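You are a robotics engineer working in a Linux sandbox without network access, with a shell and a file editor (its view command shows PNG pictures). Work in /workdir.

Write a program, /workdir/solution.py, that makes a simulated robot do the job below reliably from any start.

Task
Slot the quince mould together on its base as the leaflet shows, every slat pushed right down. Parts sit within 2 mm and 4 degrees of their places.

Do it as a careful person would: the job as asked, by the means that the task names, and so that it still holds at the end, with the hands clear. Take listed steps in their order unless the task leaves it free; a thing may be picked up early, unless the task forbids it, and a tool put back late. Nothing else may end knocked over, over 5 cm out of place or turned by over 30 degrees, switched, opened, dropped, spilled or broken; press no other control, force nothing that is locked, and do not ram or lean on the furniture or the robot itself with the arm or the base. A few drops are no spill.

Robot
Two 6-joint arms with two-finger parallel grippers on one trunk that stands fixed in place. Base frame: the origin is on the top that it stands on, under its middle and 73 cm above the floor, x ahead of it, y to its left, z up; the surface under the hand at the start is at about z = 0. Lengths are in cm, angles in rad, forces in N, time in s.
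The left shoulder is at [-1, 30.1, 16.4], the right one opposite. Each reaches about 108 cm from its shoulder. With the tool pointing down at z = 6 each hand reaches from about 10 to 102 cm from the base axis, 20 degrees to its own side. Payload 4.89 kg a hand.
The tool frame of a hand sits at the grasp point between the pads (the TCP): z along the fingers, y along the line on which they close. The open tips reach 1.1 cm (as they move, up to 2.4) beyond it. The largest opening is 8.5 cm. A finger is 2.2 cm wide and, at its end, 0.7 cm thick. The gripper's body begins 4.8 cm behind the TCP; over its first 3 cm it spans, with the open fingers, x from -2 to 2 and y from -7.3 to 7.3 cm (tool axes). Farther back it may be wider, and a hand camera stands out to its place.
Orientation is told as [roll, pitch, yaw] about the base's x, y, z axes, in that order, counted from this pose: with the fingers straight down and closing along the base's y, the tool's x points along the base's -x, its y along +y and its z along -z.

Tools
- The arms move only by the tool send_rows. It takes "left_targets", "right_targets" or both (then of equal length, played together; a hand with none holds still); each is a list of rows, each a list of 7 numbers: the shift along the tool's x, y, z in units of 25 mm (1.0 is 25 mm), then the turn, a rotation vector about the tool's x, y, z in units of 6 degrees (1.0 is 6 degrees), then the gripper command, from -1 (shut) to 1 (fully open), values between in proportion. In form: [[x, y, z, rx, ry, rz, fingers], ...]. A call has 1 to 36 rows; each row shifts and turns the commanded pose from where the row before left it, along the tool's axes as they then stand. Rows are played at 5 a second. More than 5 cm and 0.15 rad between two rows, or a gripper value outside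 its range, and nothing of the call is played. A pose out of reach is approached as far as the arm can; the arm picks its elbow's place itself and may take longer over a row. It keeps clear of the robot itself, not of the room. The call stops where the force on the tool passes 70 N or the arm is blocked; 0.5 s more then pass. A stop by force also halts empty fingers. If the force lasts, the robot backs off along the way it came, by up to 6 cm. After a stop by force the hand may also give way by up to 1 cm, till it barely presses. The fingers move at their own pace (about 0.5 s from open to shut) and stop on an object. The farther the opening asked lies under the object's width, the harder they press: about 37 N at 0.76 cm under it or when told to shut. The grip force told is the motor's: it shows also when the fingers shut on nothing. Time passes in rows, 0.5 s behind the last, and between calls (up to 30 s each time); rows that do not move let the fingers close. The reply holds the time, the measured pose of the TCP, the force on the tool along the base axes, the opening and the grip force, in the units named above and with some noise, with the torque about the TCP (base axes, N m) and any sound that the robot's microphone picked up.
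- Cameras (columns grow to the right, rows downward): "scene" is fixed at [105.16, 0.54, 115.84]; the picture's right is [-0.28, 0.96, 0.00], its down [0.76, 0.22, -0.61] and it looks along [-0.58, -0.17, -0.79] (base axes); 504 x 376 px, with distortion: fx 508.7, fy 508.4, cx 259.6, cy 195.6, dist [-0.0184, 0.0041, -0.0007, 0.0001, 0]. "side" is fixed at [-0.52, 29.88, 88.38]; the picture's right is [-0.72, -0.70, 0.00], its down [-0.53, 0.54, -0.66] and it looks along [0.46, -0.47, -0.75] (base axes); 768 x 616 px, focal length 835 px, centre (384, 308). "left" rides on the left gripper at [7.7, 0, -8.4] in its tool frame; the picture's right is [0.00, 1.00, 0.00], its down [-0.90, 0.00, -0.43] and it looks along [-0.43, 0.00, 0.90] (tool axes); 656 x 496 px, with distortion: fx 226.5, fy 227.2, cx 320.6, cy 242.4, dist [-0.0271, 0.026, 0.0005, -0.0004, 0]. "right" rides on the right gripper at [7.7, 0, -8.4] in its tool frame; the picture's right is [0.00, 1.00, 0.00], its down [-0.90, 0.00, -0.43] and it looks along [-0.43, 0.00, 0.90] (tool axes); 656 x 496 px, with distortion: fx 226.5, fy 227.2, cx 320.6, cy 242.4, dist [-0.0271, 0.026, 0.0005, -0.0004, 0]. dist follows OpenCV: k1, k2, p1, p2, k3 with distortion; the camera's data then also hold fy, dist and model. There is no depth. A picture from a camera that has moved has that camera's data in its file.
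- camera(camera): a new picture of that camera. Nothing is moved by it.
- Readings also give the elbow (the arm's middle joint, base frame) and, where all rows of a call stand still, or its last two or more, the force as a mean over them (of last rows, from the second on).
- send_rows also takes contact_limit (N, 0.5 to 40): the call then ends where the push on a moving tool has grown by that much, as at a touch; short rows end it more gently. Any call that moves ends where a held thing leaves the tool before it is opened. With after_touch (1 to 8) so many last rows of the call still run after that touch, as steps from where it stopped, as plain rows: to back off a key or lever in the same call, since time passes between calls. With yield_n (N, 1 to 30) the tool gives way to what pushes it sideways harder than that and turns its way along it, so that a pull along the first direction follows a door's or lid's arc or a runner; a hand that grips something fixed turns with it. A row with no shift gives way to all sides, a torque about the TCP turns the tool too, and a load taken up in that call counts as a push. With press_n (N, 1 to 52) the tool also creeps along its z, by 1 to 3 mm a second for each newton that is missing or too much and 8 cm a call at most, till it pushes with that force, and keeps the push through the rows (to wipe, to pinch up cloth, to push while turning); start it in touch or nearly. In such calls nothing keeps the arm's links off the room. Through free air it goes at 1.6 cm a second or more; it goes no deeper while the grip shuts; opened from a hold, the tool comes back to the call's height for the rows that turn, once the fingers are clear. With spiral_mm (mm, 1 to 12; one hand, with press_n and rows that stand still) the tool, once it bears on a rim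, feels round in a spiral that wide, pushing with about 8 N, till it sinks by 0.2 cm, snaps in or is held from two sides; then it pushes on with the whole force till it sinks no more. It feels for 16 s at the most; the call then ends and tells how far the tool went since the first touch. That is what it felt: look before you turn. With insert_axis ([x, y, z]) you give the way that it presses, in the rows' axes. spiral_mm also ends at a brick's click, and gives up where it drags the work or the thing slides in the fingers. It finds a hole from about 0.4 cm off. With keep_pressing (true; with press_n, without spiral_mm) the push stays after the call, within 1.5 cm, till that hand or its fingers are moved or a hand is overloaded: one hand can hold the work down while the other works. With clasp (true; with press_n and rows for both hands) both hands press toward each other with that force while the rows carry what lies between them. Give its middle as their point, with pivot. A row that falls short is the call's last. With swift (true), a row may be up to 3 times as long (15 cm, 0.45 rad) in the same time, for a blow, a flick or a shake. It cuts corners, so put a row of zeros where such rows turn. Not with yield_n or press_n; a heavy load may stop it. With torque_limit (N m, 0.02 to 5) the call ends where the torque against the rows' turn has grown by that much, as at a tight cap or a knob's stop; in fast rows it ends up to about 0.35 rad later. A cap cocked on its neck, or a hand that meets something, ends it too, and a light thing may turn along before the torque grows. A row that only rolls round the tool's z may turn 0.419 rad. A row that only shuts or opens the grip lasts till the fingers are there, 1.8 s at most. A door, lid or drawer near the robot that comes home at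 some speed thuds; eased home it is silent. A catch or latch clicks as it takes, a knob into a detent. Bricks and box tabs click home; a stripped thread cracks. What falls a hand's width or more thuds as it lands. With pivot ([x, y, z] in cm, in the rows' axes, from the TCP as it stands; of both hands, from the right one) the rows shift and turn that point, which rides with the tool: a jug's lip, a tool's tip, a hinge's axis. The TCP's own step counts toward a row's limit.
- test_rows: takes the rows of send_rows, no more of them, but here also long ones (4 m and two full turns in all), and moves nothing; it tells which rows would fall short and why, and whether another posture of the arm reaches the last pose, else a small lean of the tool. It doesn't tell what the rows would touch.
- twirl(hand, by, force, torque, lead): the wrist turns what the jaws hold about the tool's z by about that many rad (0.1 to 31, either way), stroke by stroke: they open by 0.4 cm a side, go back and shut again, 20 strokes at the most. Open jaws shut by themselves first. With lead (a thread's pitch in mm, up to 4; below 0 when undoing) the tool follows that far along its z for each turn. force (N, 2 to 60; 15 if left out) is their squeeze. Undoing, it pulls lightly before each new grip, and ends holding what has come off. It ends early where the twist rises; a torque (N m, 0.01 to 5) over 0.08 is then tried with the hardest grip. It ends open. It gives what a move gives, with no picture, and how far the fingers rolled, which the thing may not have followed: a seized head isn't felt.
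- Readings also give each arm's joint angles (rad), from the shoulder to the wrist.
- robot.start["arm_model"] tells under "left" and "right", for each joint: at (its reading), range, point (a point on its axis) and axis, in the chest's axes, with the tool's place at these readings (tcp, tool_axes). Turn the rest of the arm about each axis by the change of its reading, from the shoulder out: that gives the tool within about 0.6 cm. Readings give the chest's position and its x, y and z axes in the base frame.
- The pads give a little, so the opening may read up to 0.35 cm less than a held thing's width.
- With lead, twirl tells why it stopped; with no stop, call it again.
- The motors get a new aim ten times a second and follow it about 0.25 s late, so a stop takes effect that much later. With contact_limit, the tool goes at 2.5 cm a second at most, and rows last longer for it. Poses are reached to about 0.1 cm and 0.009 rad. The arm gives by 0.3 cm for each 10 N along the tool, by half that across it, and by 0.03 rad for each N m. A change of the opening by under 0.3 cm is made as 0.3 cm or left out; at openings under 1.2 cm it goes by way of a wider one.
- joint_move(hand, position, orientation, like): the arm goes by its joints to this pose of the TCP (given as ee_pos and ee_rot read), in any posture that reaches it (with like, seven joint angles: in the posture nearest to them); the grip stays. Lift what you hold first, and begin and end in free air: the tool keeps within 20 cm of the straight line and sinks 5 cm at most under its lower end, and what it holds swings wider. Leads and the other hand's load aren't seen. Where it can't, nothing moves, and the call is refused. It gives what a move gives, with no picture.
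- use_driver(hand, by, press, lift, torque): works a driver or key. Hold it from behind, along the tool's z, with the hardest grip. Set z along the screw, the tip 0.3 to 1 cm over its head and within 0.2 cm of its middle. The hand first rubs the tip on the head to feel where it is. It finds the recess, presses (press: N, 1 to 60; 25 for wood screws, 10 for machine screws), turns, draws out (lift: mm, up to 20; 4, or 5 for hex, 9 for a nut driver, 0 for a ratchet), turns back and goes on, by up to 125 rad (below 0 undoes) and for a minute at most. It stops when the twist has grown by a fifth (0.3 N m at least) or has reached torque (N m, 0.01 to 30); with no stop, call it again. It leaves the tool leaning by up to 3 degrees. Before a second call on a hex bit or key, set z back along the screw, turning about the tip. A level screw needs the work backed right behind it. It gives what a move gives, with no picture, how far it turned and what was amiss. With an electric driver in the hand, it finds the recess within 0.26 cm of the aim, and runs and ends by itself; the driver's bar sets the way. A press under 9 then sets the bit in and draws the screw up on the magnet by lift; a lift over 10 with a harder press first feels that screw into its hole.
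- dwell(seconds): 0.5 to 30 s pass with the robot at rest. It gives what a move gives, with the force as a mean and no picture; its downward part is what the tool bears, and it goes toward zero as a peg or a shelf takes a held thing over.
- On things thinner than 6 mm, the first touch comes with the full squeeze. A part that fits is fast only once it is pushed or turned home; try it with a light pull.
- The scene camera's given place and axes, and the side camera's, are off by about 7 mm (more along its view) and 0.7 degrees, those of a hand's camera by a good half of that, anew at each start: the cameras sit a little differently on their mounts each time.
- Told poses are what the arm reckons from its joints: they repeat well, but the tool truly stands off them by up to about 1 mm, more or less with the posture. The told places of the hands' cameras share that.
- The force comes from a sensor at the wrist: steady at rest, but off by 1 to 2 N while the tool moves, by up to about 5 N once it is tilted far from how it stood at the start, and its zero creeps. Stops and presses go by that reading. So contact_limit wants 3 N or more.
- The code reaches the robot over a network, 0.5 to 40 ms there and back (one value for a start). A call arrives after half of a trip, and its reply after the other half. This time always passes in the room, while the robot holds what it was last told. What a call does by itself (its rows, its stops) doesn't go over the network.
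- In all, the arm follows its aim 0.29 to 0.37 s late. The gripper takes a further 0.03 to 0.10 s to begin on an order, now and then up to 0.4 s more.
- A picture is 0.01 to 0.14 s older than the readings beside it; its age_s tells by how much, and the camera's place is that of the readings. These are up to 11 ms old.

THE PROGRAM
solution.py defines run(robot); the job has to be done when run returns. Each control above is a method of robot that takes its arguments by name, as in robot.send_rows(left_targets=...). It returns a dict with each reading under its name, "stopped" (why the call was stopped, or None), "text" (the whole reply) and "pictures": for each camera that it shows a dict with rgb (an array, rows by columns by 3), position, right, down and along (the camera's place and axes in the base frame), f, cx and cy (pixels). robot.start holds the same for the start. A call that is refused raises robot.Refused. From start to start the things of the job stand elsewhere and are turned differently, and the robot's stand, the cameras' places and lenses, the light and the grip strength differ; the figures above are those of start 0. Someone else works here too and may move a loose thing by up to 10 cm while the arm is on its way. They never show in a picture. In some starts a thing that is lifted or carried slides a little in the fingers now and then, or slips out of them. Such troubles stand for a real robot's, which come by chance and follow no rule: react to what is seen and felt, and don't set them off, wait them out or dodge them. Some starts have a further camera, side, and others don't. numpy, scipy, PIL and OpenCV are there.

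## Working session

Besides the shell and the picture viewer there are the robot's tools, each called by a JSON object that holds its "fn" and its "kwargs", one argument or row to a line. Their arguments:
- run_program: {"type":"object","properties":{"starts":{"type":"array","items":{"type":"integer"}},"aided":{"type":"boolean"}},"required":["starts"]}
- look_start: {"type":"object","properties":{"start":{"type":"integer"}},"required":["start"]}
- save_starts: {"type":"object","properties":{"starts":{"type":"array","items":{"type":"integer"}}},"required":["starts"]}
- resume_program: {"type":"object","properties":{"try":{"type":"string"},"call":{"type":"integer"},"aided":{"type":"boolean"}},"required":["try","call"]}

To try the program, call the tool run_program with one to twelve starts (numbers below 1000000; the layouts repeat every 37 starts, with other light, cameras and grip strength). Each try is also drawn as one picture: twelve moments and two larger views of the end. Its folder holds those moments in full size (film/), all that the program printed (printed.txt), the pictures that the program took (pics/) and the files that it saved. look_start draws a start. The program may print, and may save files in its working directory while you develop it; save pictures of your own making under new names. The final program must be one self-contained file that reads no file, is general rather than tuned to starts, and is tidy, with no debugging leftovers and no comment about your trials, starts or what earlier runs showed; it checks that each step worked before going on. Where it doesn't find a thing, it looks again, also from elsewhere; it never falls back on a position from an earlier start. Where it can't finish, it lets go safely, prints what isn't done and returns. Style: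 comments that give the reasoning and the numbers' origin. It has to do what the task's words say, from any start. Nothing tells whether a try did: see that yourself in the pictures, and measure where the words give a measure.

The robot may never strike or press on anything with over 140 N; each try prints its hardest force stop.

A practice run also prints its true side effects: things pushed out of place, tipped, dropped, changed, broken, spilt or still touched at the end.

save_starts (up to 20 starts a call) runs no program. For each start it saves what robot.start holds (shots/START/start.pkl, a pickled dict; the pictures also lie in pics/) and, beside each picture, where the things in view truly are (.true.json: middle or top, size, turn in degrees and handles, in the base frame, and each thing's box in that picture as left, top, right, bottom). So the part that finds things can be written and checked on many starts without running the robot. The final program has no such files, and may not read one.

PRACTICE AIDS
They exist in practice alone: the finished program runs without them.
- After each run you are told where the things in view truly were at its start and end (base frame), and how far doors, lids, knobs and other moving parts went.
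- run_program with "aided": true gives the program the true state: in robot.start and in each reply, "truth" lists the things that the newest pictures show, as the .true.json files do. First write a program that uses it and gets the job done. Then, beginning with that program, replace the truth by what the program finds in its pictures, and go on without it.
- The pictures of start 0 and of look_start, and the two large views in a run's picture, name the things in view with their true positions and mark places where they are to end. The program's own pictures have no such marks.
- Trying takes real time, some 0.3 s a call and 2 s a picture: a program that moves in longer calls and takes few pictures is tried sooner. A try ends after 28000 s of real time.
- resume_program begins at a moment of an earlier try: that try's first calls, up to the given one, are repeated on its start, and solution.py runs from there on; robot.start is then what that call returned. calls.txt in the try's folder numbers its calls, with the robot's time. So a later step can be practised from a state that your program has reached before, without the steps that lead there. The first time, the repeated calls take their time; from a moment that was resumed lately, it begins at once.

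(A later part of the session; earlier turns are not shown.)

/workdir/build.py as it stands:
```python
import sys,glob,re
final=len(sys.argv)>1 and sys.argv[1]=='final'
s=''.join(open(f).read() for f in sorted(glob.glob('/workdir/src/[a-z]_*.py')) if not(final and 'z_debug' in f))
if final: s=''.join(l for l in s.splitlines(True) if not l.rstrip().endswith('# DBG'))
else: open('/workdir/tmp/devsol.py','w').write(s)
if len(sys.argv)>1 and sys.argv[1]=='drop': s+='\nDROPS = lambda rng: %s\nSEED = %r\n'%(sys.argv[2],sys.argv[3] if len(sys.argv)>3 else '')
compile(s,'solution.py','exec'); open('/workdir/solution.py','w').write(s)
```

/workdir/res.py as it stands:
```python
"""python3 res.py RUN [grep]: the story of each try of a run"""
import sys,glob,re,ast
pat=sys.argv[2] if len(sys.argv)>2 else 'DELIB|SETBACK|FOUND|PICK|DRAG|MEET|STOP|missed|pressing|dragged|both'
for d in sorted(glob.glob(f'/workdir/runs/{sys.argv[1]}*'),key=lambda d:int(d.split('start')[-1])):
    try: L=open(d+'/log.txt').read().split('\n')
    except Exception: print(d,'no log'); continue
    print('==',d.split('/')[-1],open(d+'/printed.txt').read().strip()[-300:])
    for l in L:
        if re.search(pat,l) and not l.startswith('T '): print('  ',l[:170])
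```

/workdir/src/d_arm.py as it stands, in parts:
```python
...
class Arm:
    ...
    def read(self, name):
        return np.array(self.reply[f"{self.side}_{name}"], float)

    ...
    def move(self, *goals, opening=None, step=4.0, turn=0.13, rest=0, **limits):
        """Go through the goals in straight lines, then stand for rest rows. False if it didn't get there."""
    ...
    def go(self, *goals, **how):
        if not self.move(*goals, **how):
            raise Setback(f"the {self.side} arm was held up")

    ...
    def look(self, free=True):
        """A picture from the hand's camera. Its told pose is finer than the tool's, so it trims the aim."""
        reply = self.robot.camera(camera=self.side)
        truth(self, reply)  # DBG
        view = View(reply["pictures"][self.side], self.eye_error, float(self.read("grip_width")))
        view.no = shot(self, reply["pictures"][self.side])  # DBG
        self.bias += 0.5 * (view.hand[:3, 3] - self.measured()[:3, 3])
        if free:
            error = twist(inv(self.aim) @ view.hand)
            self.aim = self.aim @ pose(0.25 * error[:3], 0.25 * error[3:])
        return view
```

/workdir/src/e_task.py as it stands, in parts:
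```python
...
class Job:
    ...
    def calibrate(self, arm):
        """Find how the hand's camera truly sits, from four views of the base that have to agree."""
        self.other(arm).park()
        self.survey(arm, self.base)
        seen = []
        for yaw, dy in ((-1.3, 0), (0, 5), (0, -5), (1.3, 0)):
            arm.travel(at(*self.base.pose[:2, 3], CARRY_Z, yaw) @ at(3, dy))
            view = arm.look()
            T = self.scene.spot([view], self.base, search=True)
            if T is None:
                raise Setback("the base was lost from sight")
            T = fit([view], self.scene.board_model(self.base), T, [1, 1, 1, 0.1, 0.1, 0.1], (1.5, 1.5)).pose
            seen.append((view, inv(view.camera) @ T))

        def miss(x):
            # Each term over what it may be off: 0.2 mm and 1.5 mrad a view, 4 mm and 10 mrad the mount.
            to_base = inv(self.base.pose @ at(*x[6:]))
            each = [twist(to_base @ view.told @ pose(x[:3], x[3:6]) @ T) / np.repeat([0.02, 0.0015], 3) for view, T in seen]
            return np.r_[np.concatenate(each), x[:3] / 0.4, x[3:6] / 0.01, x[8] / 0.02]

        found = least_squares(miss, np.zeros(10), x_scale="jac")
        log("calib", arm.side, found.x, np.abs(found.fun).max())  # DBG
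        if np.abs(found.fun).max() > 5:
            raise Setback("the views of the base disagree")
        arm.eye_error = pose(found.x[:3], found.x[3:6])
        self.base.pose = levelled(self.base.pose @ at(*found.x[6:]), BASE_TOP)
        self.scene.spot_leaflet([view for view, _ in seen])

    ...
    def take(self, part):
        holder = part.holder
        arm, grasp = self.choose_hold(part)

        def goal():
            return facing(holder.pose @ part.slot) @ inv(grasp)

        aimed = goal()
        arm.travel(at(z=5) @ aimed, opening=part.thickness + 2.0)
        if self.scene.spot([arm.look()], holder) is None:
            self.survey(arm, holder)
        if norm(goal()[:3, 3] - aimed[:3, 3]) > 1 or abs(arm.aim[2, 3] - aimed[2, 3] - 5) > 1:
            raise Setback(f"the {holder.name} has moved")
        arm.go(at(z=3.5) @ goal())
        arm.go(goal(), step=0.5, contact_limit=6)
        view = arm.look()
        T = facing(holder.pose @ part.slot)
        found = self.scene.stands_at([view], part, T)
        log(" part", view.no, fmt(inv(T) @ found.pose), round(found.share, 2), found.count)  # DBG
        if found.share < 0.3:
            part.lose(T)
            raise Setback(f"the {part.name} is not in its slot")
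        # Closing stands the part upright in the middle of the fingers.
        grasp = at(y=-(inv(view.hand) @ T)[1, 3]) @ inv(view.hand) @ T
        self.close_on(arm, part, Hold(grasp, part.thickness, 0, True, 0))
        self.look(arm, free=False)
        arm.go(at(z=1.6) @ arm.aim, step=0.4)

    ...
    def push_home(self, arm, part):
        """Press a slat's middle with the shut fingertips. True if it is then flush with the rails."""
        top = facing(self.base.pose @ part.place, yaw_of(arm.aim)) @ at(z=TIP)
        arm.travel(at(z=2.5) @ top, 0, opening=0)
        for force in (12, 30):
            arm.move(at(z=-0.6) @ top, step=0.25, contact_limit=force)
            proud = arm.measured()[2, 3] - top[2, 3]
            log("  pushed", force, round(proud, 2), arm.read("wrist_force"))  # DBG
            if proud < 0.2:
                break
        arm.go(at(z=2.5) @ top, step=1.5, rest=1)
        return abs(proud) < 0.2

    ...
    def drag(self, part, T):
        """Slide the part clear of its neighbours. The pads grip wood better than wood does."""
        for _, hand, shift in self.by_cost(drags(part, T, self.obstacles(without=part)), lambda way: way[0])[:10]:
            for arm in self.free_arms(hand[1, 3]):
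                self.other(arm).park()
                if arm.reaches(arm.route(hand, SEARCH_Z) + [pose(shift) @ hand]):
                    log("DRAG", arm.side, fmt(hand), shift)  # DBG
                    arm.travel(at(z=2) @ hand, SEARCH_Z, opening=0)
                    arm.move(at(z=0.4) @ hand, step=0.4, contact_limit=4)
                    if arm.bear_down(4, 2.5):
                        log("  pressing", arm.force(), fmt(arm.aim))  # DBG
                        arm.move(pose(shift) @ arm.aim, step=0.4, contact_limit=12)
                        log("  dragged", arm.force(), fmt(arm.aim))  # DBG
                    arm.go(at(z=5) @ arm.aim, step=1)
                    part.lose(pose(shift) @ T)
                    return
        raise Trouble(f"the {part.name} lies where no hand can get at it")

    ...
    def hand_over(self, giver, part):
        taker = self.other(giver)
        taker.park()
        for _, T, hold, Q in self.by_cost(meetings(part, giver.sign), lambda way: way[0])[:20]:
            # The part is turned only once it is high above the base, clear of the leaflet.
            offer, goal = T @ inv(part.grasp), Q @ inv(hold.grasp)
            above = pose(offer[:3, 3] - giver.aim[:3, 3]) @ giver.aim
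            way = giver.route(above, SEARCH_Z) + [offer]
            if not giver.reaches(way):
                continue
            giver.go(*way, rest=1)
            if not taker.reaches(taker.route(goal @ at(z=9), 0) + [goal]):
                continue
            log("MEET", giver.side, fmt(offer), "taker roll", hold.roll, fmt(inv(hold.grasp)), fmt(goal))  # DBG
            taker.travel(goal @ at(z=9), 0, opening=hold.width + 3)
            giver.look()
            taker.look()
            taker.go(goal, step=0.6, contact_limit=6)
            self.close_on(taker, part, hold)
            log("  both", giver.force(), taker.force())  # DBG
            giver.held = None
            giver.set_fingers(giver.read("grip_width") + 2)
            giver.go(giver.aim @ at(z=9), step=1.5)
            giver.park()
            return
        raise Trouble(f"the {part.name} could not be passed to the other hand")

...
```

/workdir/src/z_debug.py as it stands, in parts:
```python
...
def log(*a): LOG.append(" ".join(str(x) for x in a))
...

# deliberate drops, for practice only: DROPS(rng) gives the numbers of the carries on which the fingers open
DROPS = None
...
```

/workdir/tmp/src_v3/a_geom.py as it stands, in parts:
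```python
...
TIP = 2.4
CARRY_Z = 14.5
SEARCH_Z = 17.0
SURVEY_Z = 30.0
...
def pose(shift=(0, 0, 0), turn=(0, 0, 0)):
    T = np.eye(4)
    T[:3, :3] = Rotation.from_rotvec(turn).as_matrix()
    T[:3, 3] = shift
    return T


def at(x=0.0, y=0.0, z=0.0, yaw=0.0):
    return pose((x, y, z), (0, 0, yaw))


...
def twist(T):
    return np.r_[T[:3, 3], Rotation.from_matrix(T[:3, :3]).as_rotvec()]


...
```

View /workdir/tmp/a.png

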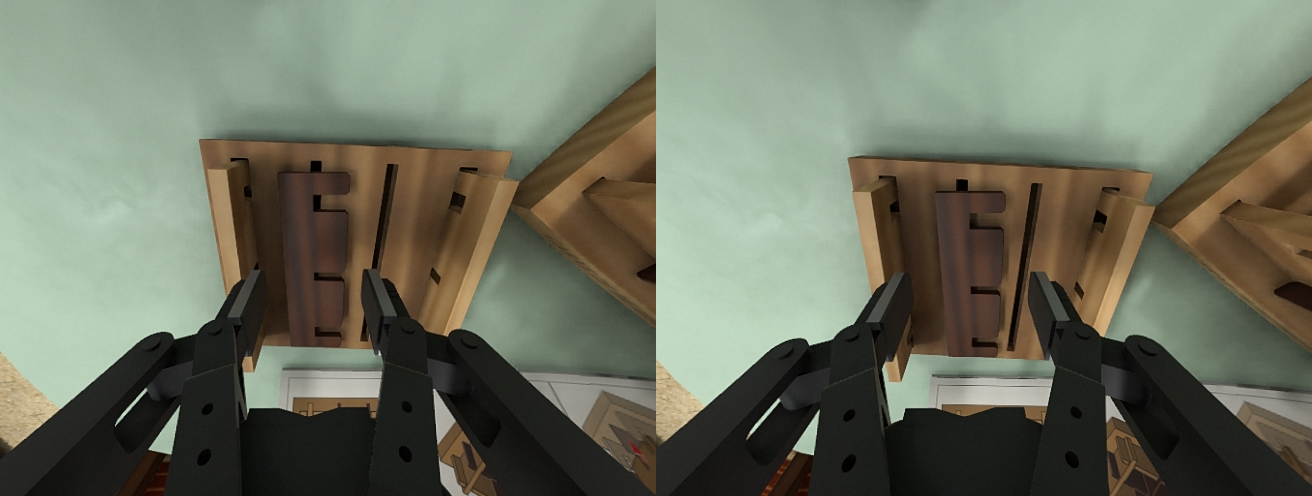

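```bash
cd /workdir && cat > tmp/sub.py <<'E'
def sub(f,a,b,n=1):
    f='/workdir/src/'+f
    s=open(f).read(); assert s.count(a)==n,(f,a,s.count(a))
    open(f,'w').write(s.replace(a,b))
E
python3 - <<'E'
import sys; sys.path.insert(0,'tmp')
from sub import sub
e='e_task.py'
sub('d_arm.py','''            error = twist(inv(self.aim) @ view.hand)
            self.aim = self.aim @ pose(0.25 * error[:3], 0.25 * error[3:])
''','''            error = twist(inv(self.aim) @ view.hand)
            error -= 0.75 * np.clip(error, -SCATTER, SCATTER)
            self.aim = self.aim @ pose(error[:3], error[3:])
''')
sub('a_geom.py','CARRY_Z = 14.5\n','SCATTER = np.repeat([0.08, 0.006], 3)\nCARRY_Z = 14.5\n')
sub(e,'arm.go(goal(), step=0.5, contact_limit=6)','arm.go(goal(), step=0.25, contact_limit=6)')
sub(e,'arm.move(at(z=-0.6) @ top, step=0.25, contact_limit=force)','arm.move(at(z=-0.2 - force / 33) @ top, step=0.1, contact_limit=force)')
sub(e,'return abs(proud) < 0.2','return -0.15 < proud < 0.25')
sub(e,'''                arm.look()
                arm.go(goal, step=0.4, contact_limit=6)
''','''                arm.look()
                arm.go(goal @ at(z=3), goal, step=0.2, contact_limit=6)
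''')
sub(e,'''                    arm.move(at(z=0.4) @ hand, step=0.4, contact_limit=4)
''','''                    arm.look()
                    arm.move(at(z=0.4) @ hand, step=0.2, contact_limit=4)
''')
sub(e,'''            giver.look()
            taker.look()
            taker.go(goal, step=0.6, contact_limit=6)
''','''            giver.look()
            giver.go(offer)
            taker.look()
            taker.go(goal, step=0.3, contact_limit=6)
''')
sub('z_debug.py','''# deliberate drops, for practice only''','''# practice only: MOVES(rng) gives the numbers of the steps before which a board seems to have moved (my belief is shifted)
MOVES = None
_step = Job.step
def step(self):
    if MOVES is not None:
        if not hasattr(self, "n"):
            self.n = 0; self.rng = random.Random(str(self.left.robot.start["left_ee_pos"]) + SEED); self.plan = MOVES(self.rng)
        if self.n in self.plan and self.left.eye_error is not None:
            todo = [p for p in self.scene.parts if p.where != "base"]
            board = self.base if not todo or todo[0].where == "hand" else todo[0].holder
            a, d = self.rng.uniform(0, 7), self.rng.uniform(1, 10)
            board.pose = at(d * np.cos(a), d * np.sin(a)) @ board.pose @ at(yaw=self.rng.uniform(-0.3, 0.3))
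            log("DELIBERATE MOVE", board.name, round(d, 1), round(a, 1))
        self.n += 1
    return _step(self)
Job.step = step

# deliberate drops, for practice only''')
s=open('build.py').read()
s=s.replace("compile(s,","if len(sys.argv)>1 and sys.argv[1]=='move': s+='\\nMOVES = lambda rng: %s\\nSEED = %r\\n'%(sys.argv[2],sys.argv[3] if len(sys.argv)>3 else '')\ncompile(s,")
open('build.py','w').write(s)
E
python3 build.py move "rng.sample(range(1,15),4)" a
```

```text
(no output)
```

{"fn": "run_program", "kwargs": {
  "starts": [9,10,12,13,15,16],
  "aided": true
}}

```text
start 9: the program ran to its end; ended at 369 s after 247 calls; force stops 0; side effects: none; picture: runs/023_start9/film.png
truly, at the start (base frame, cm): mould base middle [37.0, -7.6, 1.3], turned -107.0 degrees; side rail middle [37.6, 21.2, 3.4], turned 0.0 degrees; middle rail middle [37.6, 16.4, 3.4], turned 0.0 degrees; side rail middle [37.6, 11.6, 3.4], turned 0.0 degrees; end slat middle [38.8, -29.9, 3.1], turned 0.0 degrees; thin slat middle [38.8, -34.7, 3.1], turned 0.0 degrees; thin slat middle [38.9, -39.5, 3.1], turned 0.0 degrees; end slat middle [38.9, -44.3, 3.1], turned 0.0 degrees; mould leaflet middle [61.4, -10.0, 13.3], turned -91.0 degrees; rail holder middle [37.6, 16.4, 0.9], turned -90.0 degrees; slat holder middle [38.8, -37.1, 0.9], turned -90.0 degrees
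truly, at the end (base frame, cm): mould base middle [37.0, -7.6, 1.3], turned -107.0 degrees; side rail middle [31.6, -6.0, 4.5], turned 73.0 degrees; middle rail middle [37.0, -7.6, 4.5], turned 73.0 degrees; side rail middle [42.3, -9.3, 4.5], turned 73.0 degrees; end slat middle [34.3, -16.6, 4.9], turned -17.0 degrees; thin slat middle [36.0, -10.6, 4.9], turned -17.0 degrees; thin slat middle [37.8, -4.7, 4.9], turned -17.0 degrees; end slat middle [39.6, 1.3, 4.9], turned -17.0 degrees; slat holder middle [38.9, -37.0, 0.9], turned -90.0 degrees

start 10: the program ran to its end; ended at 370 s after 258 calls; force stops 0; side effects: none; picture: runs/023_start10/film.png
truly, at the start (base frame, cm): mould base middle [22.9, -11.6, 1.3], turned -91.0 degrees; side rail middle [22.6, 21.2, 3.4], turned 0.0 degrees; middle rail middle [22.6, 16.4, 3.4], turned 0.0 degrees; side rail middle [22.6, 11.6, 3.4], turned 0.0 degrees; end slat middle [24.0, -29.8, 3.1], turned 0.0 degrees; thin slat middle [24.0, -34.6, 3.1], turned 0.0 degrees; thin slat middle [24.0, -39.4, 3.1], turned 0.0 degrees; end slat middle [24.0, -44.2, 3.1], turned 0.0 degrees; mould leaflet middle [46.1, -13.7, 13.3], turned -91.0 degrees; rail holder middle [22.6, 16.4, 0.9], turned -90.0 degrees; spinner lid middle [95.0, 3.2, 15.7], turned to -0.0 degrees (shut 0.0, open 100.0)
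truly, at the end (base frame, cm): mould base middle [22.9, -11.6, 1.3], turned -91.0 degrees; side rail middle [28.4, -11.8, 4.5], turned 89.0 degrees; middle rail middle [22.9, -11.7, 4.5], turned 89.0 degrees; side rail middle [17.2, -11.6, 4.5], turned 89.0 degrees; end slat middle [23.0, -2.4, 4.9], turned -1.0 degrees; thin slat middle [22.9, -8.6, 4.9], turned -1.0 degrees; thin slat middle [22.8, -14.8, 4.9], turned -1.0 degrees; end slat middle [22.6, -21.0, 4.9], turned -1.0 degrees; slat holder middle [24.0, -37.0, 0.9], turned -90.0 degrees; mould leaflet middle [46.1, -13.7, 13.3], turned -91.0 degrees
truly, parts that move: spinner lid turns from 0 (shut) to 100 (open) degrees: -0 at the start, -0 to -0 on the way, -0 at the end

start 12: the program ran to its end; ended at 374 s after 249 calls; force stops 0; side effects: none; picture: runs/023_start12/film.png
truly, at the start (base frame, cm): mould base middle [34.9, -8.6, 1.3], turned 53.0 degrees; side rail middle [37.6, 21.2, 3.4], turned 0.0 degrees; middle rail middle [37.6, 16.4, 3.4], turned 0.0 degrees; side rail middle [37.6, 11.6, 3.4], turned 0.0 degrees; end slat middle [38.6, -28.6, 3.1], turned -2.0 degrees; thin slat middle [38.4, -33.4, 3.1], turned -2.0 degrees; thin slat middle [38.2, -38.2, 3.1], turned -2.0 degrees; end slat middle [38.0, -43.0, 3.1], turned -2.0 degrees; slat holder middle [38.3, -35.8, 0.9], turned -92.0 degrees; mould leaflet middle [60.5, -10.0, 13.3], turned -90.0 degrees; rail holder middle [37.6, 16.4, 0.9], turned -90.0 degrees
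truly, at the end (base frame, cm): mould base middle [34.9, -8.6, 1.3], turned 53.0 degrees; side rail middle [30.4, -5.3, 4.5], turned 53.0 degrees; middle rail middle [34.9, -8.7, 4.5], turned 53.0 degrees; side rail middle [39.4, -12.0, 4.5], turned 53.0 degrees; end slat middle [29.3, -16.2, 4.9], turned -37.0 degrees; thin slat middle [33.0, -11.2, 4.9], turned -37.0 degrees; thin slat middle [36.7, -6.2, 4.9], turned -37.0 degrees; end slat middle [40.5, -1.2, 4.9], turned -37.0 degrees; slat holder middle [38.3, -35.7, 0.9], turned -92.0 degrees

start 13: the program ran to its end; ended at 371 s after 245 calls; force stops 0; side effects: none; picture: runs/023_start13/film.png
truly, at the start (base frame, cm): mould base middle [32.8, -7.8, 1.3], turned -88.0 degrees; side rail middle [32.6, 21.2, 3.4], turned 0.0 degrees; middle rail middle [32.6, 16.4, 3.4], turned 0.0 degrees; side rail middle [32.6, 11.6, 3.4], turned 0.0 degrees; end slat middle [33.8, -29.6, 3.1], turned -7.0 degrees; thin slat middle [33.3, -34.4, 3.1], turned -7.0 degrees; thin slat middle [32.7, -39.1, 3.1], turned -7.0 degrees; end slat middle [32.1, -43.9, 3.1], turned -7.0 degrees; mould leaflet middle [55.5, -10.0, 13.3], turned -90.0 degrees; rail holder middle [32.6, 16.4, 0.9], turned -90.0 degrees; slat holder middle [33.0, -36.8, 0.9], turned -97.0 degrees
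truly, at the end (base frame, cm): mould base middle [32.8, -7.7, 1.3], turned -88.0 degrees; side rail middle [38.4, -7.5, 4.5], turned -88.0 degrees; middle rail middle [32.8, -7.7, 4.5], turned -88.0 degrees; side rail middle [27.2, -7.9, 4.5], turned -88.0 degrees; end slat middle [32.5, 1.6, 4.9], turned 2.0 degrees; thin slat middle [32.7, -4.6, 4.9], turned 2.0 degrees; thin slat middle [32.9, -10.8, 4.9], turned 2.0 degrees; end slat middle [33.2, -17.0, 4.9], turned 2.0 degrees; slat holder middle [33.0, -36.8, 0.9], turned -97.0 degrees

start 15: the program ran to its end; ended at 372 s after 250 calls; force stops 0; side effects: none; picture: runs/023_start15/film.png
truly, at the start (base frame, cm): mould base middle [30.1, -10.7, 1.3], turned -63.0 degrees; side rail middle [32.6, 21.2, 3.4], turned 0.0 degrees; middle rail middle [32.6, 16.4, 3.4], turned 0.0 degrees; side rail middle [32.6, 11.6, 3.4], turned 0.0 degrees; end slat middle [34.0, -29.8, 3.1], turned 0.0 degrees; thin slat middle [34.0, -34.6, 3.1], turned 0.0 degrees; thin slat middle [34.0, -39.4, 3.1], turned 0.0 degrees; end slat middle [34.0, -44.2, 3.1], turned 0.0 degrees; mould leaflet middle [55.5, -10.0, 13.3], turned -90.0 degrees; rail holder middle [32.6, 16.4, 0.9], turned -90.0 degrees; slat holder middle [34.0, -37.0, 0.9], turned -90.0 degrees
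truly, at the end (base frame, cm): mould base middle [30.1, -10.7, 1.3], turned -63.0 degrees; side rail middle [35.1, -8.1, 4.5], turned -63.0 degrees; middle rail middle [30.1, -10.6, 4.5], turned -63.0 degrees; side rail middle [25.1, -13.1, 4.5], turned -63.0 degrees; end slat middle [25.9, -2.3, 4.9], turned 27.0 degrees; thin slat middle [28.7, -7.9, 4.9], turned 27.0 degrees; thin slat middle [31.5, -13.4, 4.9], turned 27.0 degrees; end slat middle [34.4, -18.9, 4.9], turned 27.0 degrees; slat holder middle [34.0, -37.1, 0.9], turned -90.0 degrees

start 16: the program ran to its end; ended at 375 s after 248 calls; force stops 0; side effects: none; picture: runs/023_start16/film.png
truly, at the start (base frame, cm): mould base middle [27.3, -10.9, 1.3], turned -81.0 degrees; side rail middle [27.6, 21.2, 3.4], turned 0.0 degrees; middle rail middle [27.6, 16.4, 3.4], turned 0.0 degrees; side rail middle [27.6, 11.6, 3.4], turned 0.0 degrees; end slat middle [30.0, -30.1, 3.1], turned 2.0 degrees; thin slat middle [30.1, -34.9, 3.1], turned 2.0 degrees; thin slat middle [30.3, -39.7, 3.1], turned 2.0 degrees; end slat middle [30.4, -44.5, 3.1], turned 2.0 degrees; mould leaflet middle [50.9, -11.9, 13.3], turned -91.0 degrees; rail holder middle [27.6, 16.4, 0.9], turned -90.0 degrees; slat holder middle [30.2, -37.3, 0.9], turned -88.0 degrees
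truly, at the end (base frame, cm): mould base middle [27.4, -10.9, 1.3], turned -81.0 degrees; side rail middle [32.9, -9.9, 4.5], turned -81.0 degrees; middle rail middle [27.4, -10.8, 4.5], turned -81.0 degrees; side rail middle [21.8, -11.7, 4.5], turned -81.0 degrees; end slat middle [25.9, -1.6, 4.9], turned 9.0 degrees; thin slat middle [26.9, -7.8, 4.9], turned 9.0 degrees; thin slat middle [27.9, -13.9, 4.9], turned 10.0 degrees; end slat middle [28.9, -20.0, 4.9], turned 9.0 degrees; slat holder middle [30.2, -37.4, 0.9], turned -89.0 degrees
```

```bash
cd /workdir && python3 res.py 023 | cut -c1-150 | head -60; for f in runs/023*/log.txt; do echo -n "$f: "; grep -E "^  down|pushed" $f | awk '{printf "%s ", ($1=="down")?$2:"p"$3}'; echo; done
```

```text
== 023_start9 
   DELIBERATE MOVE base 8.6 3.8
   SETBACK Setback('the base has moved')
   DELIBERATE MOVE base 2.3 2.6
   SETBACK Setback('the base has moved')
   DELIBERATE MOVE base 9.9 0.2
   SETBACK Setback('the base has moved')
   DELIBERATE MOVE base 6.1 3.4
   SETBACK Setback('the base has moved')
== 023_start10 
   DELIBERATE MOVE base 6.8 2.3
   SETBACK Setback('the base has moved')
   DELIBERATE MOVE base 3.0 0.9
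   SETBACK Setback('the base has moved')
   DELIBERATE MOVE slat holder 3.6 6.6
   SETBACK Setback('the slat holder has moved')
   DELIBERATE MOVE slat holder 2.0 5.1
   SETBACK Setback('the slat holder has moved')
== 023_start12 
   DELIBERATE MOVE base 8.2 6.0
   SETBACK Setback('the base has moved')
   DELIBERATE MOVE base 6.5 4.5
   SETBACK Setback('the base has moved')
   DELIBERATE MOVE rail holder 7.9 0.9
   SETBACK Setback('the rail holder has moved')
   DELIBERATE MOVE base 4.7 5.0
   SETBACK Setback('the base has moved')
== 023_start13 
   DELIBERATE MOVE base 8.9 3.4
   SETBACK Setback('the base has moved')
   DELIBERATE MOVE rail holder 5.1 4.1
   SETBACK Setback('the rail holder has moved')
   DELIBERATE MOVE base 2.4 3.7
   SETBACK Setback('the base has moved')
   DELIBERATE MOVE slat holder 3.1 3.2
   SETBACK Setback('the slat holder has moved')
== 023_start15 
   DELIBERATE MOVE slat holder 1.5 1.5
   SETBACK Setback('the slat holder has moved')
   DELIBERATE MOVE slat holder 6.9 3.4
   SETBACK Setback('the slat holder has moved')
   DELIBERATE MOVE slat holder 5.6 4.4
   SETBACK Setback('the slat holder has moved')
   DELIBERATE MOVE slat holder 3.4 0.5
   SETBACK Setback('the slat holder has moved')
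== 023_start16 
   DELIBERATE MOVE base 3.4 2.5
   SETBACK Setback('the base has moved')
   DELIBERATE MOVE base 5.1 0.1
   SETBACK Setback('the base has moved')
   DELIBERATE MOVE base 2.4 1.0
   SETBACK Setback('the base has moved')
   DELIBERATE MOVE slat holder 9.0 4.7
   SETBACK Setback('the slat holder has moved')
runs/023_start10/log.txt: 0.04 0.03 0.03 -0.12 p0.07 -0.0 p0.08 -0.03 p0.07 -0.02 p0.07 
runs/023_start12/log.txt: 0.05 0.01 0.05 0.02 p0.1 0.03 p0.08 0.29 p0.1 -0.03 p0.1 
runs/023_start13/log.txt: 0.07 0.05 0.06 -0.0 p0.14 0.06 p0.13 0.01 p0.17 0.0 p0.15 
runs/023_start15/log.txt: 0.02 0.0 0.01 1.95 p0.05 -0.0 p0.07 0.1 p0.07 0.03 p0.08 
runs/023_start16/log.txt: 0.03 0.01 0.02 -0.02 p0.07 0.21 p0.07 -0.01 p0.07 0.01 p0.07 
runs/023_start9/log.txt: 0.04 0.03 0.02 1.5 p0.07 -0.23 p0.05 -0.03 p0.09 0.27 p0.05 
```

```bash
cd /workdir && python3 build.py
```

```text
(no output)
```

{"fn": "run_program", "kwargs": {
  "starts": [37,38,39,40,41,42,43,44,45,46,47,48]
}}

```text
start 37: the program ran to its end; ended at 454 s after 341 calls; force stops 0; side effects: none; picture: runs/024_start37/film.png
truly, at the start (base frame, cm): mould base middle [35.1, -8.9, 1.3], turned -87.0 degrees; side rail middle [32.6, 21.2, 3.4], turned 0.0 degrees; middle rail middle [32.6, 16.4, 3.4], turned 0.0 degrees; side rail middle [32.6, 11.6, 3.4], turned 0.0 degrees; end slat middle [34.3, -29.6, 3.1], turned 0.0 degrees; thin slat middle [34.4, -34.4, 3.1], turned 0.0 degrees; thin slat middle [34.4, -39.2, 3.1], turned 0.0 degrees; end slat middle [34.4, -44.0, 3.1], turned 0.0 degrees; mould leaflet middle [55.5, -10.0, 13.3], turned -90.0 degrees; slat holder middle [34.4, -36.8, 0.9], turned -90.0 degrees; rail holder middle [32.6, 16.4, 0.9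], turned -90.0 degrees
truly, at the end (base frame, cm): mould base middle [35.1, -8.9, 1.3], turned -87.0 degrees; side rail middle [32.6, 21.2, 3.4], turned 0.0 degrees; middle rail middle [35.1, -8.9, 4.5], turned -87.0 degrees; side rail middle [30.9, 11.6, 3.9], turned 0.0 degrees; end slat middle [34.3, -29.6, 3.1], turned 0.0 degrees; thin slat middle [34.4, -34.4, 3.1], turned 0.0 degrees; thin slat middle [34.4, -39.2, 3.1], turned 0.0 degrees; end slat middle [34.4, -44.0, 3.1], turned 0.0 degrees; slat holder middle [34.4, -36.8, 0.9], turned -90.0 degrees
Not done (the first side rail met the groove's rim). Not in place: first side rail, second side rail, first thin slat, second thin slat, first end slat, second end slat.

start 38: the program ran to its end; ended at 351 s after 223 calls; force stops 0; side effects: none; picture: runs/024_start38/film.png
truly, at the start (base frame, cm): mould base middle [34.0, -6.6, 1.3], turned -82.0 degrees; side rail middle [32.6, 21.2, 3.4], turned 0.0 degrees; middle rail middle [32.6, 16.4, 3.4], turned 0.0 degrees; side rail middle [32.6, 11.6, 3.4], turned 0.0 degrees; end slat middle [32.4, -28.1, 3.1], turned 11.0 degrees; thin slat middle [33.3, -32.8, 3.1], turned 11.0 degrees; thin slat middle [34.2, -37.5, 3.1], turned 11.0 degrees; end slat middle [35.1, -42.3, 3.1], turned 11.0 degrees; mould leaflet middle [56.2, -12.1, 13.3], turned -91.0 degrees; slat holder middle [33.8, -35.2, 0.9], turned -79.0 degrees; rail holder middle [32.6, 16.4, 0.9], turned -90.0 degrees
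truly, at the end (base frame, cm): mould base middle [34.0, -6.6, 1.3], turned -82.0 degrees; side rail middle [39.5, -5.8, 4.5], turned -82.0 degrees; middle rail middle [34.0, -6.5, 4.5], turned -82.0 degrees; side rail middle [28.5, -7.3, 4.5], turned -82.0 degrees; end slat middle [32.7, 2.7, 4.9], turned 8.0 degrees; thin slat middle [33.6, -3.5, 4.9], turned 8.0 degrees; thin slat middle [34.4, -9.6, 4.9], turned 8.0 degrees; end slat middle [35.3, -15.8, 4.9], turned 8.0 degrees; slat holder middle [33.8, -35.2, 0.9], turned -79.0 degrees

start 39: the program ran to its end; ended at 348 s after 235 calls; force stops 0; side effects: none; picture: runs/024_start39/film.png
truly, at the start (base frame, cm): mould base middle [34.3, -6.3, 1.3], turned -89.0 degrees; side rail middle [32.6, 21.2, 3.4], turned 0.0 degrees; middle rail middle [32.6, 16.4, 3.4], turned 0.0 degrees; side rail middle [32.6, 11.6, 3.4], turned 0.0 degrees; end slat middle [33.4, -27.7, 3.1], turned -10.0 degrees; thin slat middle [32.6, -32.4, 3.1], turned -10.0 degrees; thin slat middle [31.8, -37.2, 3.1], turned -10.0 degrees; end slat middle [31.0, -41.9, 3.1], turned -10.0 degrees; mould leaflet middle [55.7, -9.3, 13.3], turned -90.0 degrees; slat holder middle [32.2, -34.8, 0.9], turned -100.0 degrees; rail holder middle [32.6, 16.4, 0.9], turned -90.0 degrees
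truly, at the end (base frame, cm): mould base middle [34.3, -6.3, 1.3], turned -89.0 degrees; side rail middle [39.9, -6.2, 4.5], turned -89.0 degrees; middle rail middle [34.3, -6.2, 4.5], turned -89.0 degrees; side rail middle [28.7, -6.3, 4.5], turned -89.0 degrees; end slat middle [34.2, 3.0, 4.9], turned 1.0 degrees; thin slat middle [34.2, -3.2, 4.9], turned 1.0 degrees; thin slat middle [34.3, -9.3, 4.9], turned 1.0 degrees; end slat middle [34.4, -15.5, 4.9], turned 1.0 degrees; slat holder middle [32.2, -34.7, 0.9], turned -100.0 degrees

start 40: the program ran to its end; ended at 769 s after 473 calls; force stops 0; side effects: none; picture: runs/024_start40/film.png
truly, at the start (base frame, cm): mould base middle [33.7, -8.5, 1.3], turned 69.0 degrees; side rail middle [37.1, 21.4, 3.4], turned 1.0 degrees; middle rail middle [37.2, 16.6, 3.4], turned 1.0 degrees; side rail middle [37.4, 11.8, 3.4], turned 1.0 degrees; end slat middle [37.1, -28.6, 3.1], turned 3.0 degrees; thin slat middle [37.4, -33.4, 3.1], turned 3.0 degrees; thin slat middle [37.6, -38.1, 3.1], turned 3.0 degrees; end slat middle [37.9, -42.9, 3.1], turned 3.0 degrees; mould leaflet middle [61.3, -8.5, 13.3], turned -89.0 degrees; rail holder middle [37.2, 16.6, 0.9], turned -89.0 degrees; slat holder middle [37.5, -35.7, 0.9], turned -87.0 degrees
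truly, at the end (base frame, cm): mould base middle [34.1, -8.8, 1.3], turned 69.0 degrees; side rail middle [28.9, -6.8, 4.5], turned 69.0 degrees; middle rail middle [34.1, -8.8, 4.5], turned 69.0 degrees; side rail middle [39.3, -10.8, 4.5], turned 69.0 degrees; end slat middle [30.7, -17.5, 4.9], turned -21.0 degrees; thin slat middle [33.0, -11.7, 4.9], turned -21.0 degrees; thin slat middle [35.2, -5.9, 4.9], turned -21.0 degrees; end slat middle [37.5, -0.1, 4.9], turned -21.0 degrees; slat holder middle [37.5, -35.8, 0.9], turned -87.0 degrees

start 41: the program ran to its end; ended at 340 s after 223 calls; force stops 0; side effects: none; picture: runs/024_start41/film.png
truly, at the start (base frame, cm): mould base middle [28.5, -5.3, 1.3], turned -17.0 degrees; side rail middle [32.6, 21.2, 3.4], turned 0.0 degrees; middle rail middle [32.6, 16.4, 3.4], turned 0.0 degrees; side rail middle [32.6, 11.6, 3.4], turned 0.0 degrees; end slat middle [34.7, -29.0, 3.1], turned 3.0 degrees; thin slat middle [35.0, -33.8, 3.1], turned 3.0 degrees; thin slat middle [35.2, -38.6, 3.1], turned 3.0 degrees; end slat middle [35.5, -43.4, 3.1], turned 3.0 degrees; mould leaflet middle [55.9, -12.0, 13.3], turned -89.0 degrees; slat holder middle [35.1, -36.2, 0.9], turned -87.0 degrees; rail holder middle [32.6, 16.4, 0.9], turned -90.0 degrees
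truly, at the end (base frame, cm): mould base middle [28.4, -5.3, 1.3], turned -17.0 degrees; side rail middle [30.1, 0.0, 4.5], turned -17.0 degrees; middle rail middle [28.5, -5.3, 4.5], turned -17.0 degrees; side rail middle [26.9, -10.7, 4.5], turned -17.0 degrees; end slat middle [19.6, -2.6, 4.9], turned 73.0 degrees; thin slat middle [25.5, -4.4, 4.9], turned 73.0 degrees; thin slat middle [31.4, -6.2, 4.9], turned 73.0 degrees; end slat middle [37.4, -8.0, 4.9], turned 73.0 degrees; slat holder middle [35.1, -36.2, 0.9], turned -87.0 degrees

start 42: the program ran to its end; ended at 327 s after 214 calls; force stops 0; side effects: none; picture: runs/024_start42/film.png
truly, at the start (base frame, cm): mould base middle [34.2, -10.3, 1.3], turned -104.0 degrees; side rail middle [37.6, 21.2, 3.4], turned 0.0 degrees; middle rail middle [37.6, 16.4, 3.4], turned 0.0 degrees; side rail middle [37.6, 11.6, 3.4], turned 0.0 degrees; end slat middle [38.7, -30.2, 3.1], turned -2.0 degrees; thin slat middle [38.5, -35.0, 3.1], turned -2.0 degrees; thin slat middle [38.3, -39.8, 3.1], turned -2.0 degrees; end slat middle [38.1, -44.6, 3.1], turned -2.0 degrees; mould leaflet middle [60.5, -10.0, 13.3], turned -90.0 degrees; slat holder middle [38.4, -37.4, 0.9], turned -92.0 degrees; rail holder middle [37.6, 16.4, 0.9], turned -90.0 degrees
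truly, at the end (base frame, cm): mould base middle [34.2, -10.3, 1.3], turned -104.0 degrees; side rail middle [28.7, -8.9, 4.5], turned 76.0 degrees; middle rail middle [34.2, -10.3, 4.5], turned 76.0 degrees; side rail middle [39.6, -11.7, 4.5], turned 76.0 degrees; end slat middle [31.8, -19.4, 4.9], turned -14.0 degrees; thin slat middle [33.3, -13.4, 4.9], turned -14.0 degrees; thin slat middle [34.9, -7.3, 4.9], turned -14.0 degrees; end slat middle [36.5, -1.3, 4.9], turned -14.0 degrees; slat holder middle [38.4, -37.4, 0.9], turned -92.0 degrees

start 43: the program ran to its end; ended at 334 s after 227 calls; force stops 0; side effects: none; picture: runs/024_start43/film.png
truly, at the start (base frame, cm): mould base middle [27.8, -9.1, 1.3], turned -124.0 degrees; side rail middle [32.6, 21.2, 3.4], turned 0.0 degrees; middle rail middle [32.6, 16.4, 3.4], turned 0.0 degrees; side rail middle [32.6, 11.6, 3.4], turned 0.0 degrees; end slat middle [32.7, -29.1, 3.1], turned -1.0 degrees; thin slat middle [32.6, -33.9, 3.1], turned -1.0 degrees; thin slat middle [32.5, -38.7, 3.1], turned -1.0 degrees; end slat middle [32.4, -43.5, 3.1], turned -1.0 degrees; mould leaflet middle [55.5, -20.7, 13.3], turned -89.0 degrees; rail holder middle [32.6, 16.4, 0.9], turned -90.0 degrees; slat holder middle [32.6, -36.3, 0.9], turned -91.0 degrees
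truly, at the end (base frame, cm): mould base middle [27.8, -9.1, 1.3], turned -124.0 degrees; side rail middle [23.2, -5.9, 4.5], turned 56.0 degrees; middle rail middle [27.8, -9.1, 4.5], turned 56.0 degrees; side rail middle [32.5, -12.3, 4.5], turned 56.0 degrees; end slat middle [22.6, -16.8, 4.9], turned -34.0 degrees; thin slat middle [26.1, -11.7, 4.9], turned -34.0 degrees; thin slat middle [29.5, -6.6, 4.9], turned -34.0 degrees; end slat middle [33.1, -1.5, 4.9], turned -34.0 degrees; slat holder middle [32.6, -36.2, 0.9], turned -91.0 degrees; mould leaflet middle [55.5, -20.7, 13.3], turned -89.0 degrees

start 44: the program ran to its end; ended at 347 s after 229 calls; force stops 0; side effects: none; picture: runs/024_start44/film.png
truly, at the start (base frame, cm): mould base middle [33.4, -7.2, 1.3], turned -98.0 degrees; side rail middle [32.6, 21.2, 3.4], turned 0.0 degrees; middle rail middle [32.6, 16.4, 3.4], turned 0.0 degrees; side rail middle [32.6, 11.6, 3.4], turned 0.0 degrees; end slat middle [34.5, -29.5, 3.1], turned 4.0 degrees; thin slat middle [34.8, -34.3, 3.1], turned 4.0 degrees; thin slat middle [35.2, -39.1, 3.1], turned 4.0 degrees; end slat middle [35.5, -43.8, 3.1], turned 4.0 degrees; mould leaflet middle [56.3, -8.7, 13.3], turned -91.0 degrees; slat holder middle [35.0, -36.7, 0.9], turned -86.0 degrees; rail holder middle [32.6, 16.4, 0.9], turned -90.0 degrees; spinner crank middle [105.0, 7.6, 20.9], turned to -0.0 degrees (shut 0.0, open 360.0); spinner lid middle [105.0, 3.2, 15.7], turned to -0.0 degrees (shut 0.0, open 100.0); spinner basket middle [105.0, 3.0, 8.2], turned to 0.0 degrees (shut 0.0, open 360.0); salad spinner middle [105.0, 2.2, 9.5], turned 180.0 degrees
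truly, at the end (base frame, cm): mould base middle [33.4, -7.3, 1.3], turned -98.0 degrees; side rail middle [27.8, -6.6, 4.5], turned 82.0 degrees; middle rail middle [33.4, -7.4, 4.5], turned 82.0 degrees; side rail middle [38.9, -8.1, 4.5], turned 82.0 degrees; end slat middle [32.1, -16.6, 4.9], turned -8.0 degrees; thin slat middle [32.9, -10.5, 4.9], turned -8.0 degrees; thin slat middle [33.8, -4.3, 4.9], turned -8.0 degrees; end slat middle [34.7, 1.9, 4.9], turned -8.0 degrees; slat holder middle [35.0, -36.7, 0.9], turned -86.0 degrees
truly, parts that move: spinner crank turns from 0 (shut) to 360 (open) degrees: -0 at the start, -0 to -0 on the way, -0 at the end; spinner lid turns from 0 (shut) to 100 (open) degrees: -0 at the start, -0 to -0 on the way, -0 at the end; spinner basket turns from 0 (shut) to 360 (open) degrees: 0 at the start, 0 to 0 on the way, 0 at the end

start 45: the program ran to its end; ended at 343 s after 221 calls; force stops 0; side effects: none; picture: runs/024_start45/film.png
truly, at the start (base frame, cm): mould base middle [24.2, -9.1, 1.3], turned -128.0 degrees; side rail middle [27.3, 21.1, 3.4], turned 1.0 degrees; middle rail middle [27.3, 16.3, 3.4], turned 1.0 degrees; side rail middle [27.4, 11.5, 3.4], turned 1.0 degrees; end slat middle [27.6, -29.1, 3.1], turned -2.0 degrees; thin slat middle [27.5, -33.9, 3.1], turned -2.0 degrees; thin slat middle [27.3, -38.7, 3.1], turned -2.0 degrees; end slat middle [27.2, -43.5, 3.1], turned -2.0 degrees; mould leaflet middle [51.4, -9.9, 13.3], turned -91.0 degrees; rail holder middle [27.3, 16.3, 0.9], turned -89.0 degrees
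truly, at the end (base frame, cm): mould base middle [24.2, -9.2, 1.3], turned -128.0 degrees; side rail middle [19.7, -5.8, 4.5], turned 52.0 degrees; middle rail middle [24.2, -9.2, 4.5], turned 52.0 degrees; side rail middle [28.6, -12.6, 4.5], turned 52.0 degrees; end slat middle [18.5, -16.7, 4.9], turned -37.0 degrees; thin slat middle [22.2, -11.7, 4.9], turned -37.0 degrees; thin slat middle [26.0, -6.8, 4.9], turned -37.0 degrees; end slat middle [29.8, -1.8, 4.9], turned -37.0 degrees; slat holder middle [27.4, -36.4, 0.9], turned -92.0 degrees

start 46: the program ran to its end; ended at 461 s after 283 calls; force stops 0; side effects: none; picture: runs/024_start46/film.png
truly, at the start (base frame, cm): mould base middle [37.0, -7.6, 1.3], turned -107.0 degrees; side rail middle [37.6, 21.2, 3.4], turned 0.0 degrees; middle rail middle [37.6, 16.4, 3.4], turned 0.0 degrees; side rail middle [37.6, 11.6, 3.4], turned 0.0 degrees; end slat middle [38.8, -29.9, 3.1], turned 0.0 degrees; thin slat middle [38.8, -34.7, 3.1], turned 0.0 degrees; thin slat middle [38.9, -39.5, 3.1], turned 0.0 degrees; end slat middle [38.9, -44.3, 3.1], turned 0.0 degrees; slat holder middle [38.8, -37.1, 0.9], turned -90.0 degrees; mould leaflet middle [61.4, -10.0, 13.3], turned -91.0 degrees; rail holder middle [37.6, 16.4, 0.9], turned -90.0 degrees
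truly, at the end (base frame, cm): mould base middle [37.0, -7.6, 1.3], turned -107.0 degrees; side rail middle [31.6, -6.1, 4.5], turned 73.0 degrees; middle rail middle [37.0, -7.7, 4.5], turned 73.0 degrees; side rail middle [42.4, -9.3, 4.5], turned 73.0 degrees; end slat middle [34.3, -16.6, 4.9], turned -17.0 degrees; thin slat middle [36.1, -10.7, 4.9], turned -17.0 degrees; thin slat middle [37.9, -4.7, 4.9], turned -17.0 degrees; end slat middle [39.7, 1.2, 4.9], turned -17.0 degrees; slat holder middle [38.8, -37.0, 0.9], turned -90.0 degrees

start 47: the program ran to its end; ended at 330 s after 225 calls; force stops 0; side effects: none; picture: runs/024_start47/film.png
truly, at the start (base frame, cm): mould base middle [22.9, -11.6, 1.3], turned -91.0 degrees; side rail middle [22.6, 21.2, 3.4], turned 0.0 degrees; middle rail middle [22.6, 16.4, 3.4], turned 0.0 degrees; side rail middle [22.6, 11.6, 3.4], turned 0.0 degrees; end slat middle [24.0, -29.8, 3.1], turned 0.0 degrees; thin slat middle [24.0, -34.6, 3.1], turned 0.0 degrees; thin slat middle [24.0, -39.4, 3.1], turned 0.0 degrees; end slat middle [24.0, -44.2, 3.1], turned 0.0 degrees; mould leaflet middle [46.1, -13.7, 13.3], turned -91.0 degrees; spinner lid middle [95.0, 3.2, 15.7], turned to -0.0 degrees (shut 0.0, open 100.0)
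truly, at the end (base frame, cm): mould base middle [22.9, -11.6, 1.3], turned -91.0 degrees; side rail middle [28.4, -11.8, 4.5], turned 89.0 degrees; middle rail middle [22.8, -11.7, 4.5], turned 89.0 degrees; side rail middle [17.2, -11.6, 4.5], turned 89.0 degrees; end slat middle [23.0, -2.4, 4.9], turned -1.0 degrees; thin slat middle [22.9, -8.6, 4.9], turned -1.0 degrees; thin slat middle [22.8, -14.8, 4.9], turned -1.0 degrees; end slat middle [22.6, -21.0, 4.9], turned -1.0 degrees; slat holder middle [24.0, -37.0, 0.9], turned -90.0 degrees; mould leaflet middle [46.1, -13.7, 13.3], turned -91.0 degrees
truly, parts that move: spinner lid turns from 0 (shut) to 100 (open) degrees: -0 at the start, -0 to -0 on the way, -0 at the end

start 48: the program ran to its end; ended at 346 s after 221 calls; force stops 0; side effects: none; picture: runs/024_start48/film.png
truly, at the start (base frame, cm): mould base middle [31.3, -8.4, 1.3], turned 103.0 degrees; side rail middle [32.6, 21.2, 3.4], turned 0.0 degrees; middle rail middle [32.6, 16.4, 3.4], turned 0.0 degrees; side rail middle [32.6, 11.6, 3.4], turned 0.0 degrees; end slat middle [32.2, -29.6, 3.1], turned -15.0 degrees; thin slat middle [31.0, -34.3, 3.1], turned -15.0 degrees; thin slat middle [29.8, -38.9, 3.1], turned -15.0 degrees; end slat middle [28.6, -43.6, 3.1], turned -15.0 degrees; mould leaflet middle [55.8, -15.4, 13.3], turned -90.0 degrees; rail holder middle [32.6, 16.4, 0.9], turned -90.0 degrees
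truly, at the end (base frame, cm): mould base middle [31.3, -8.3, 1.3], turned 103.0 degrees; side rail middle [36.7, -7.1, 4.5], turned -77.0 degrees; middle rail middle [31.3, -8.3, 4.5], turned -77.0 degrees; side rail middle [25.8, -9.5, 4.5], turned -77.0 degrees; end slat middle [29.2, 0.8, 4.9], turned 13.0 degrees; thin slat middle [30.6, -5.2, 4.9], turned 13.0 degrees; thin slat middle [31.9, -11.3, 4.9], turned 13.0 degrees; end slat middle [33.3, -17.4, 4.9], turned 13.0 degrees; slat holder middle [30.4, -36.6, 0.9], turned -105.0 degrees; mould leaflet middle [55.8, -15.4, 13.3], turned -90.0 degrees
truly, parts that move: pink pastry box back wall turns from 90 (shut) to 0 (open) degrees: -0 at the start, -0 to -0 on the way, -0 at the end; pink pastry box right side turns from 90 (shut) to 0 (open) degrees: 0 at the start, 0 to 0 on the way, 0 at the end; pink pastry box front wall turns from 90 (shut) to 0 (open) degrees: -0 at the start, -0 to -0 on the way, -0 at the end; pink pastry box right back ear turns from 90 (shut) to 0 (open) degrees: 0 at the start, 0 to 0 on the way, 0 at the end; pink pastry box lid flap turns from 90 (shut) to 0 (open) degrees: 0 at the start, 0 to 0 on the way, 0 at the end; pink pastry box lid turns from 90 (shut) to 0 (open) degrees: 0 at the start, 0 to 0 on the way, 0 at the end; pink pastry box right lid wing turns from 90 (shut) to 0 (open) degrees: 0 at the start, 0 to 0 on the way, 0 at the end; pink pastry box inner wall turns from 90 (shut) to 0 (open) degrees: 0 at the start, 0 to 0 on the way, 0 at the end
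```

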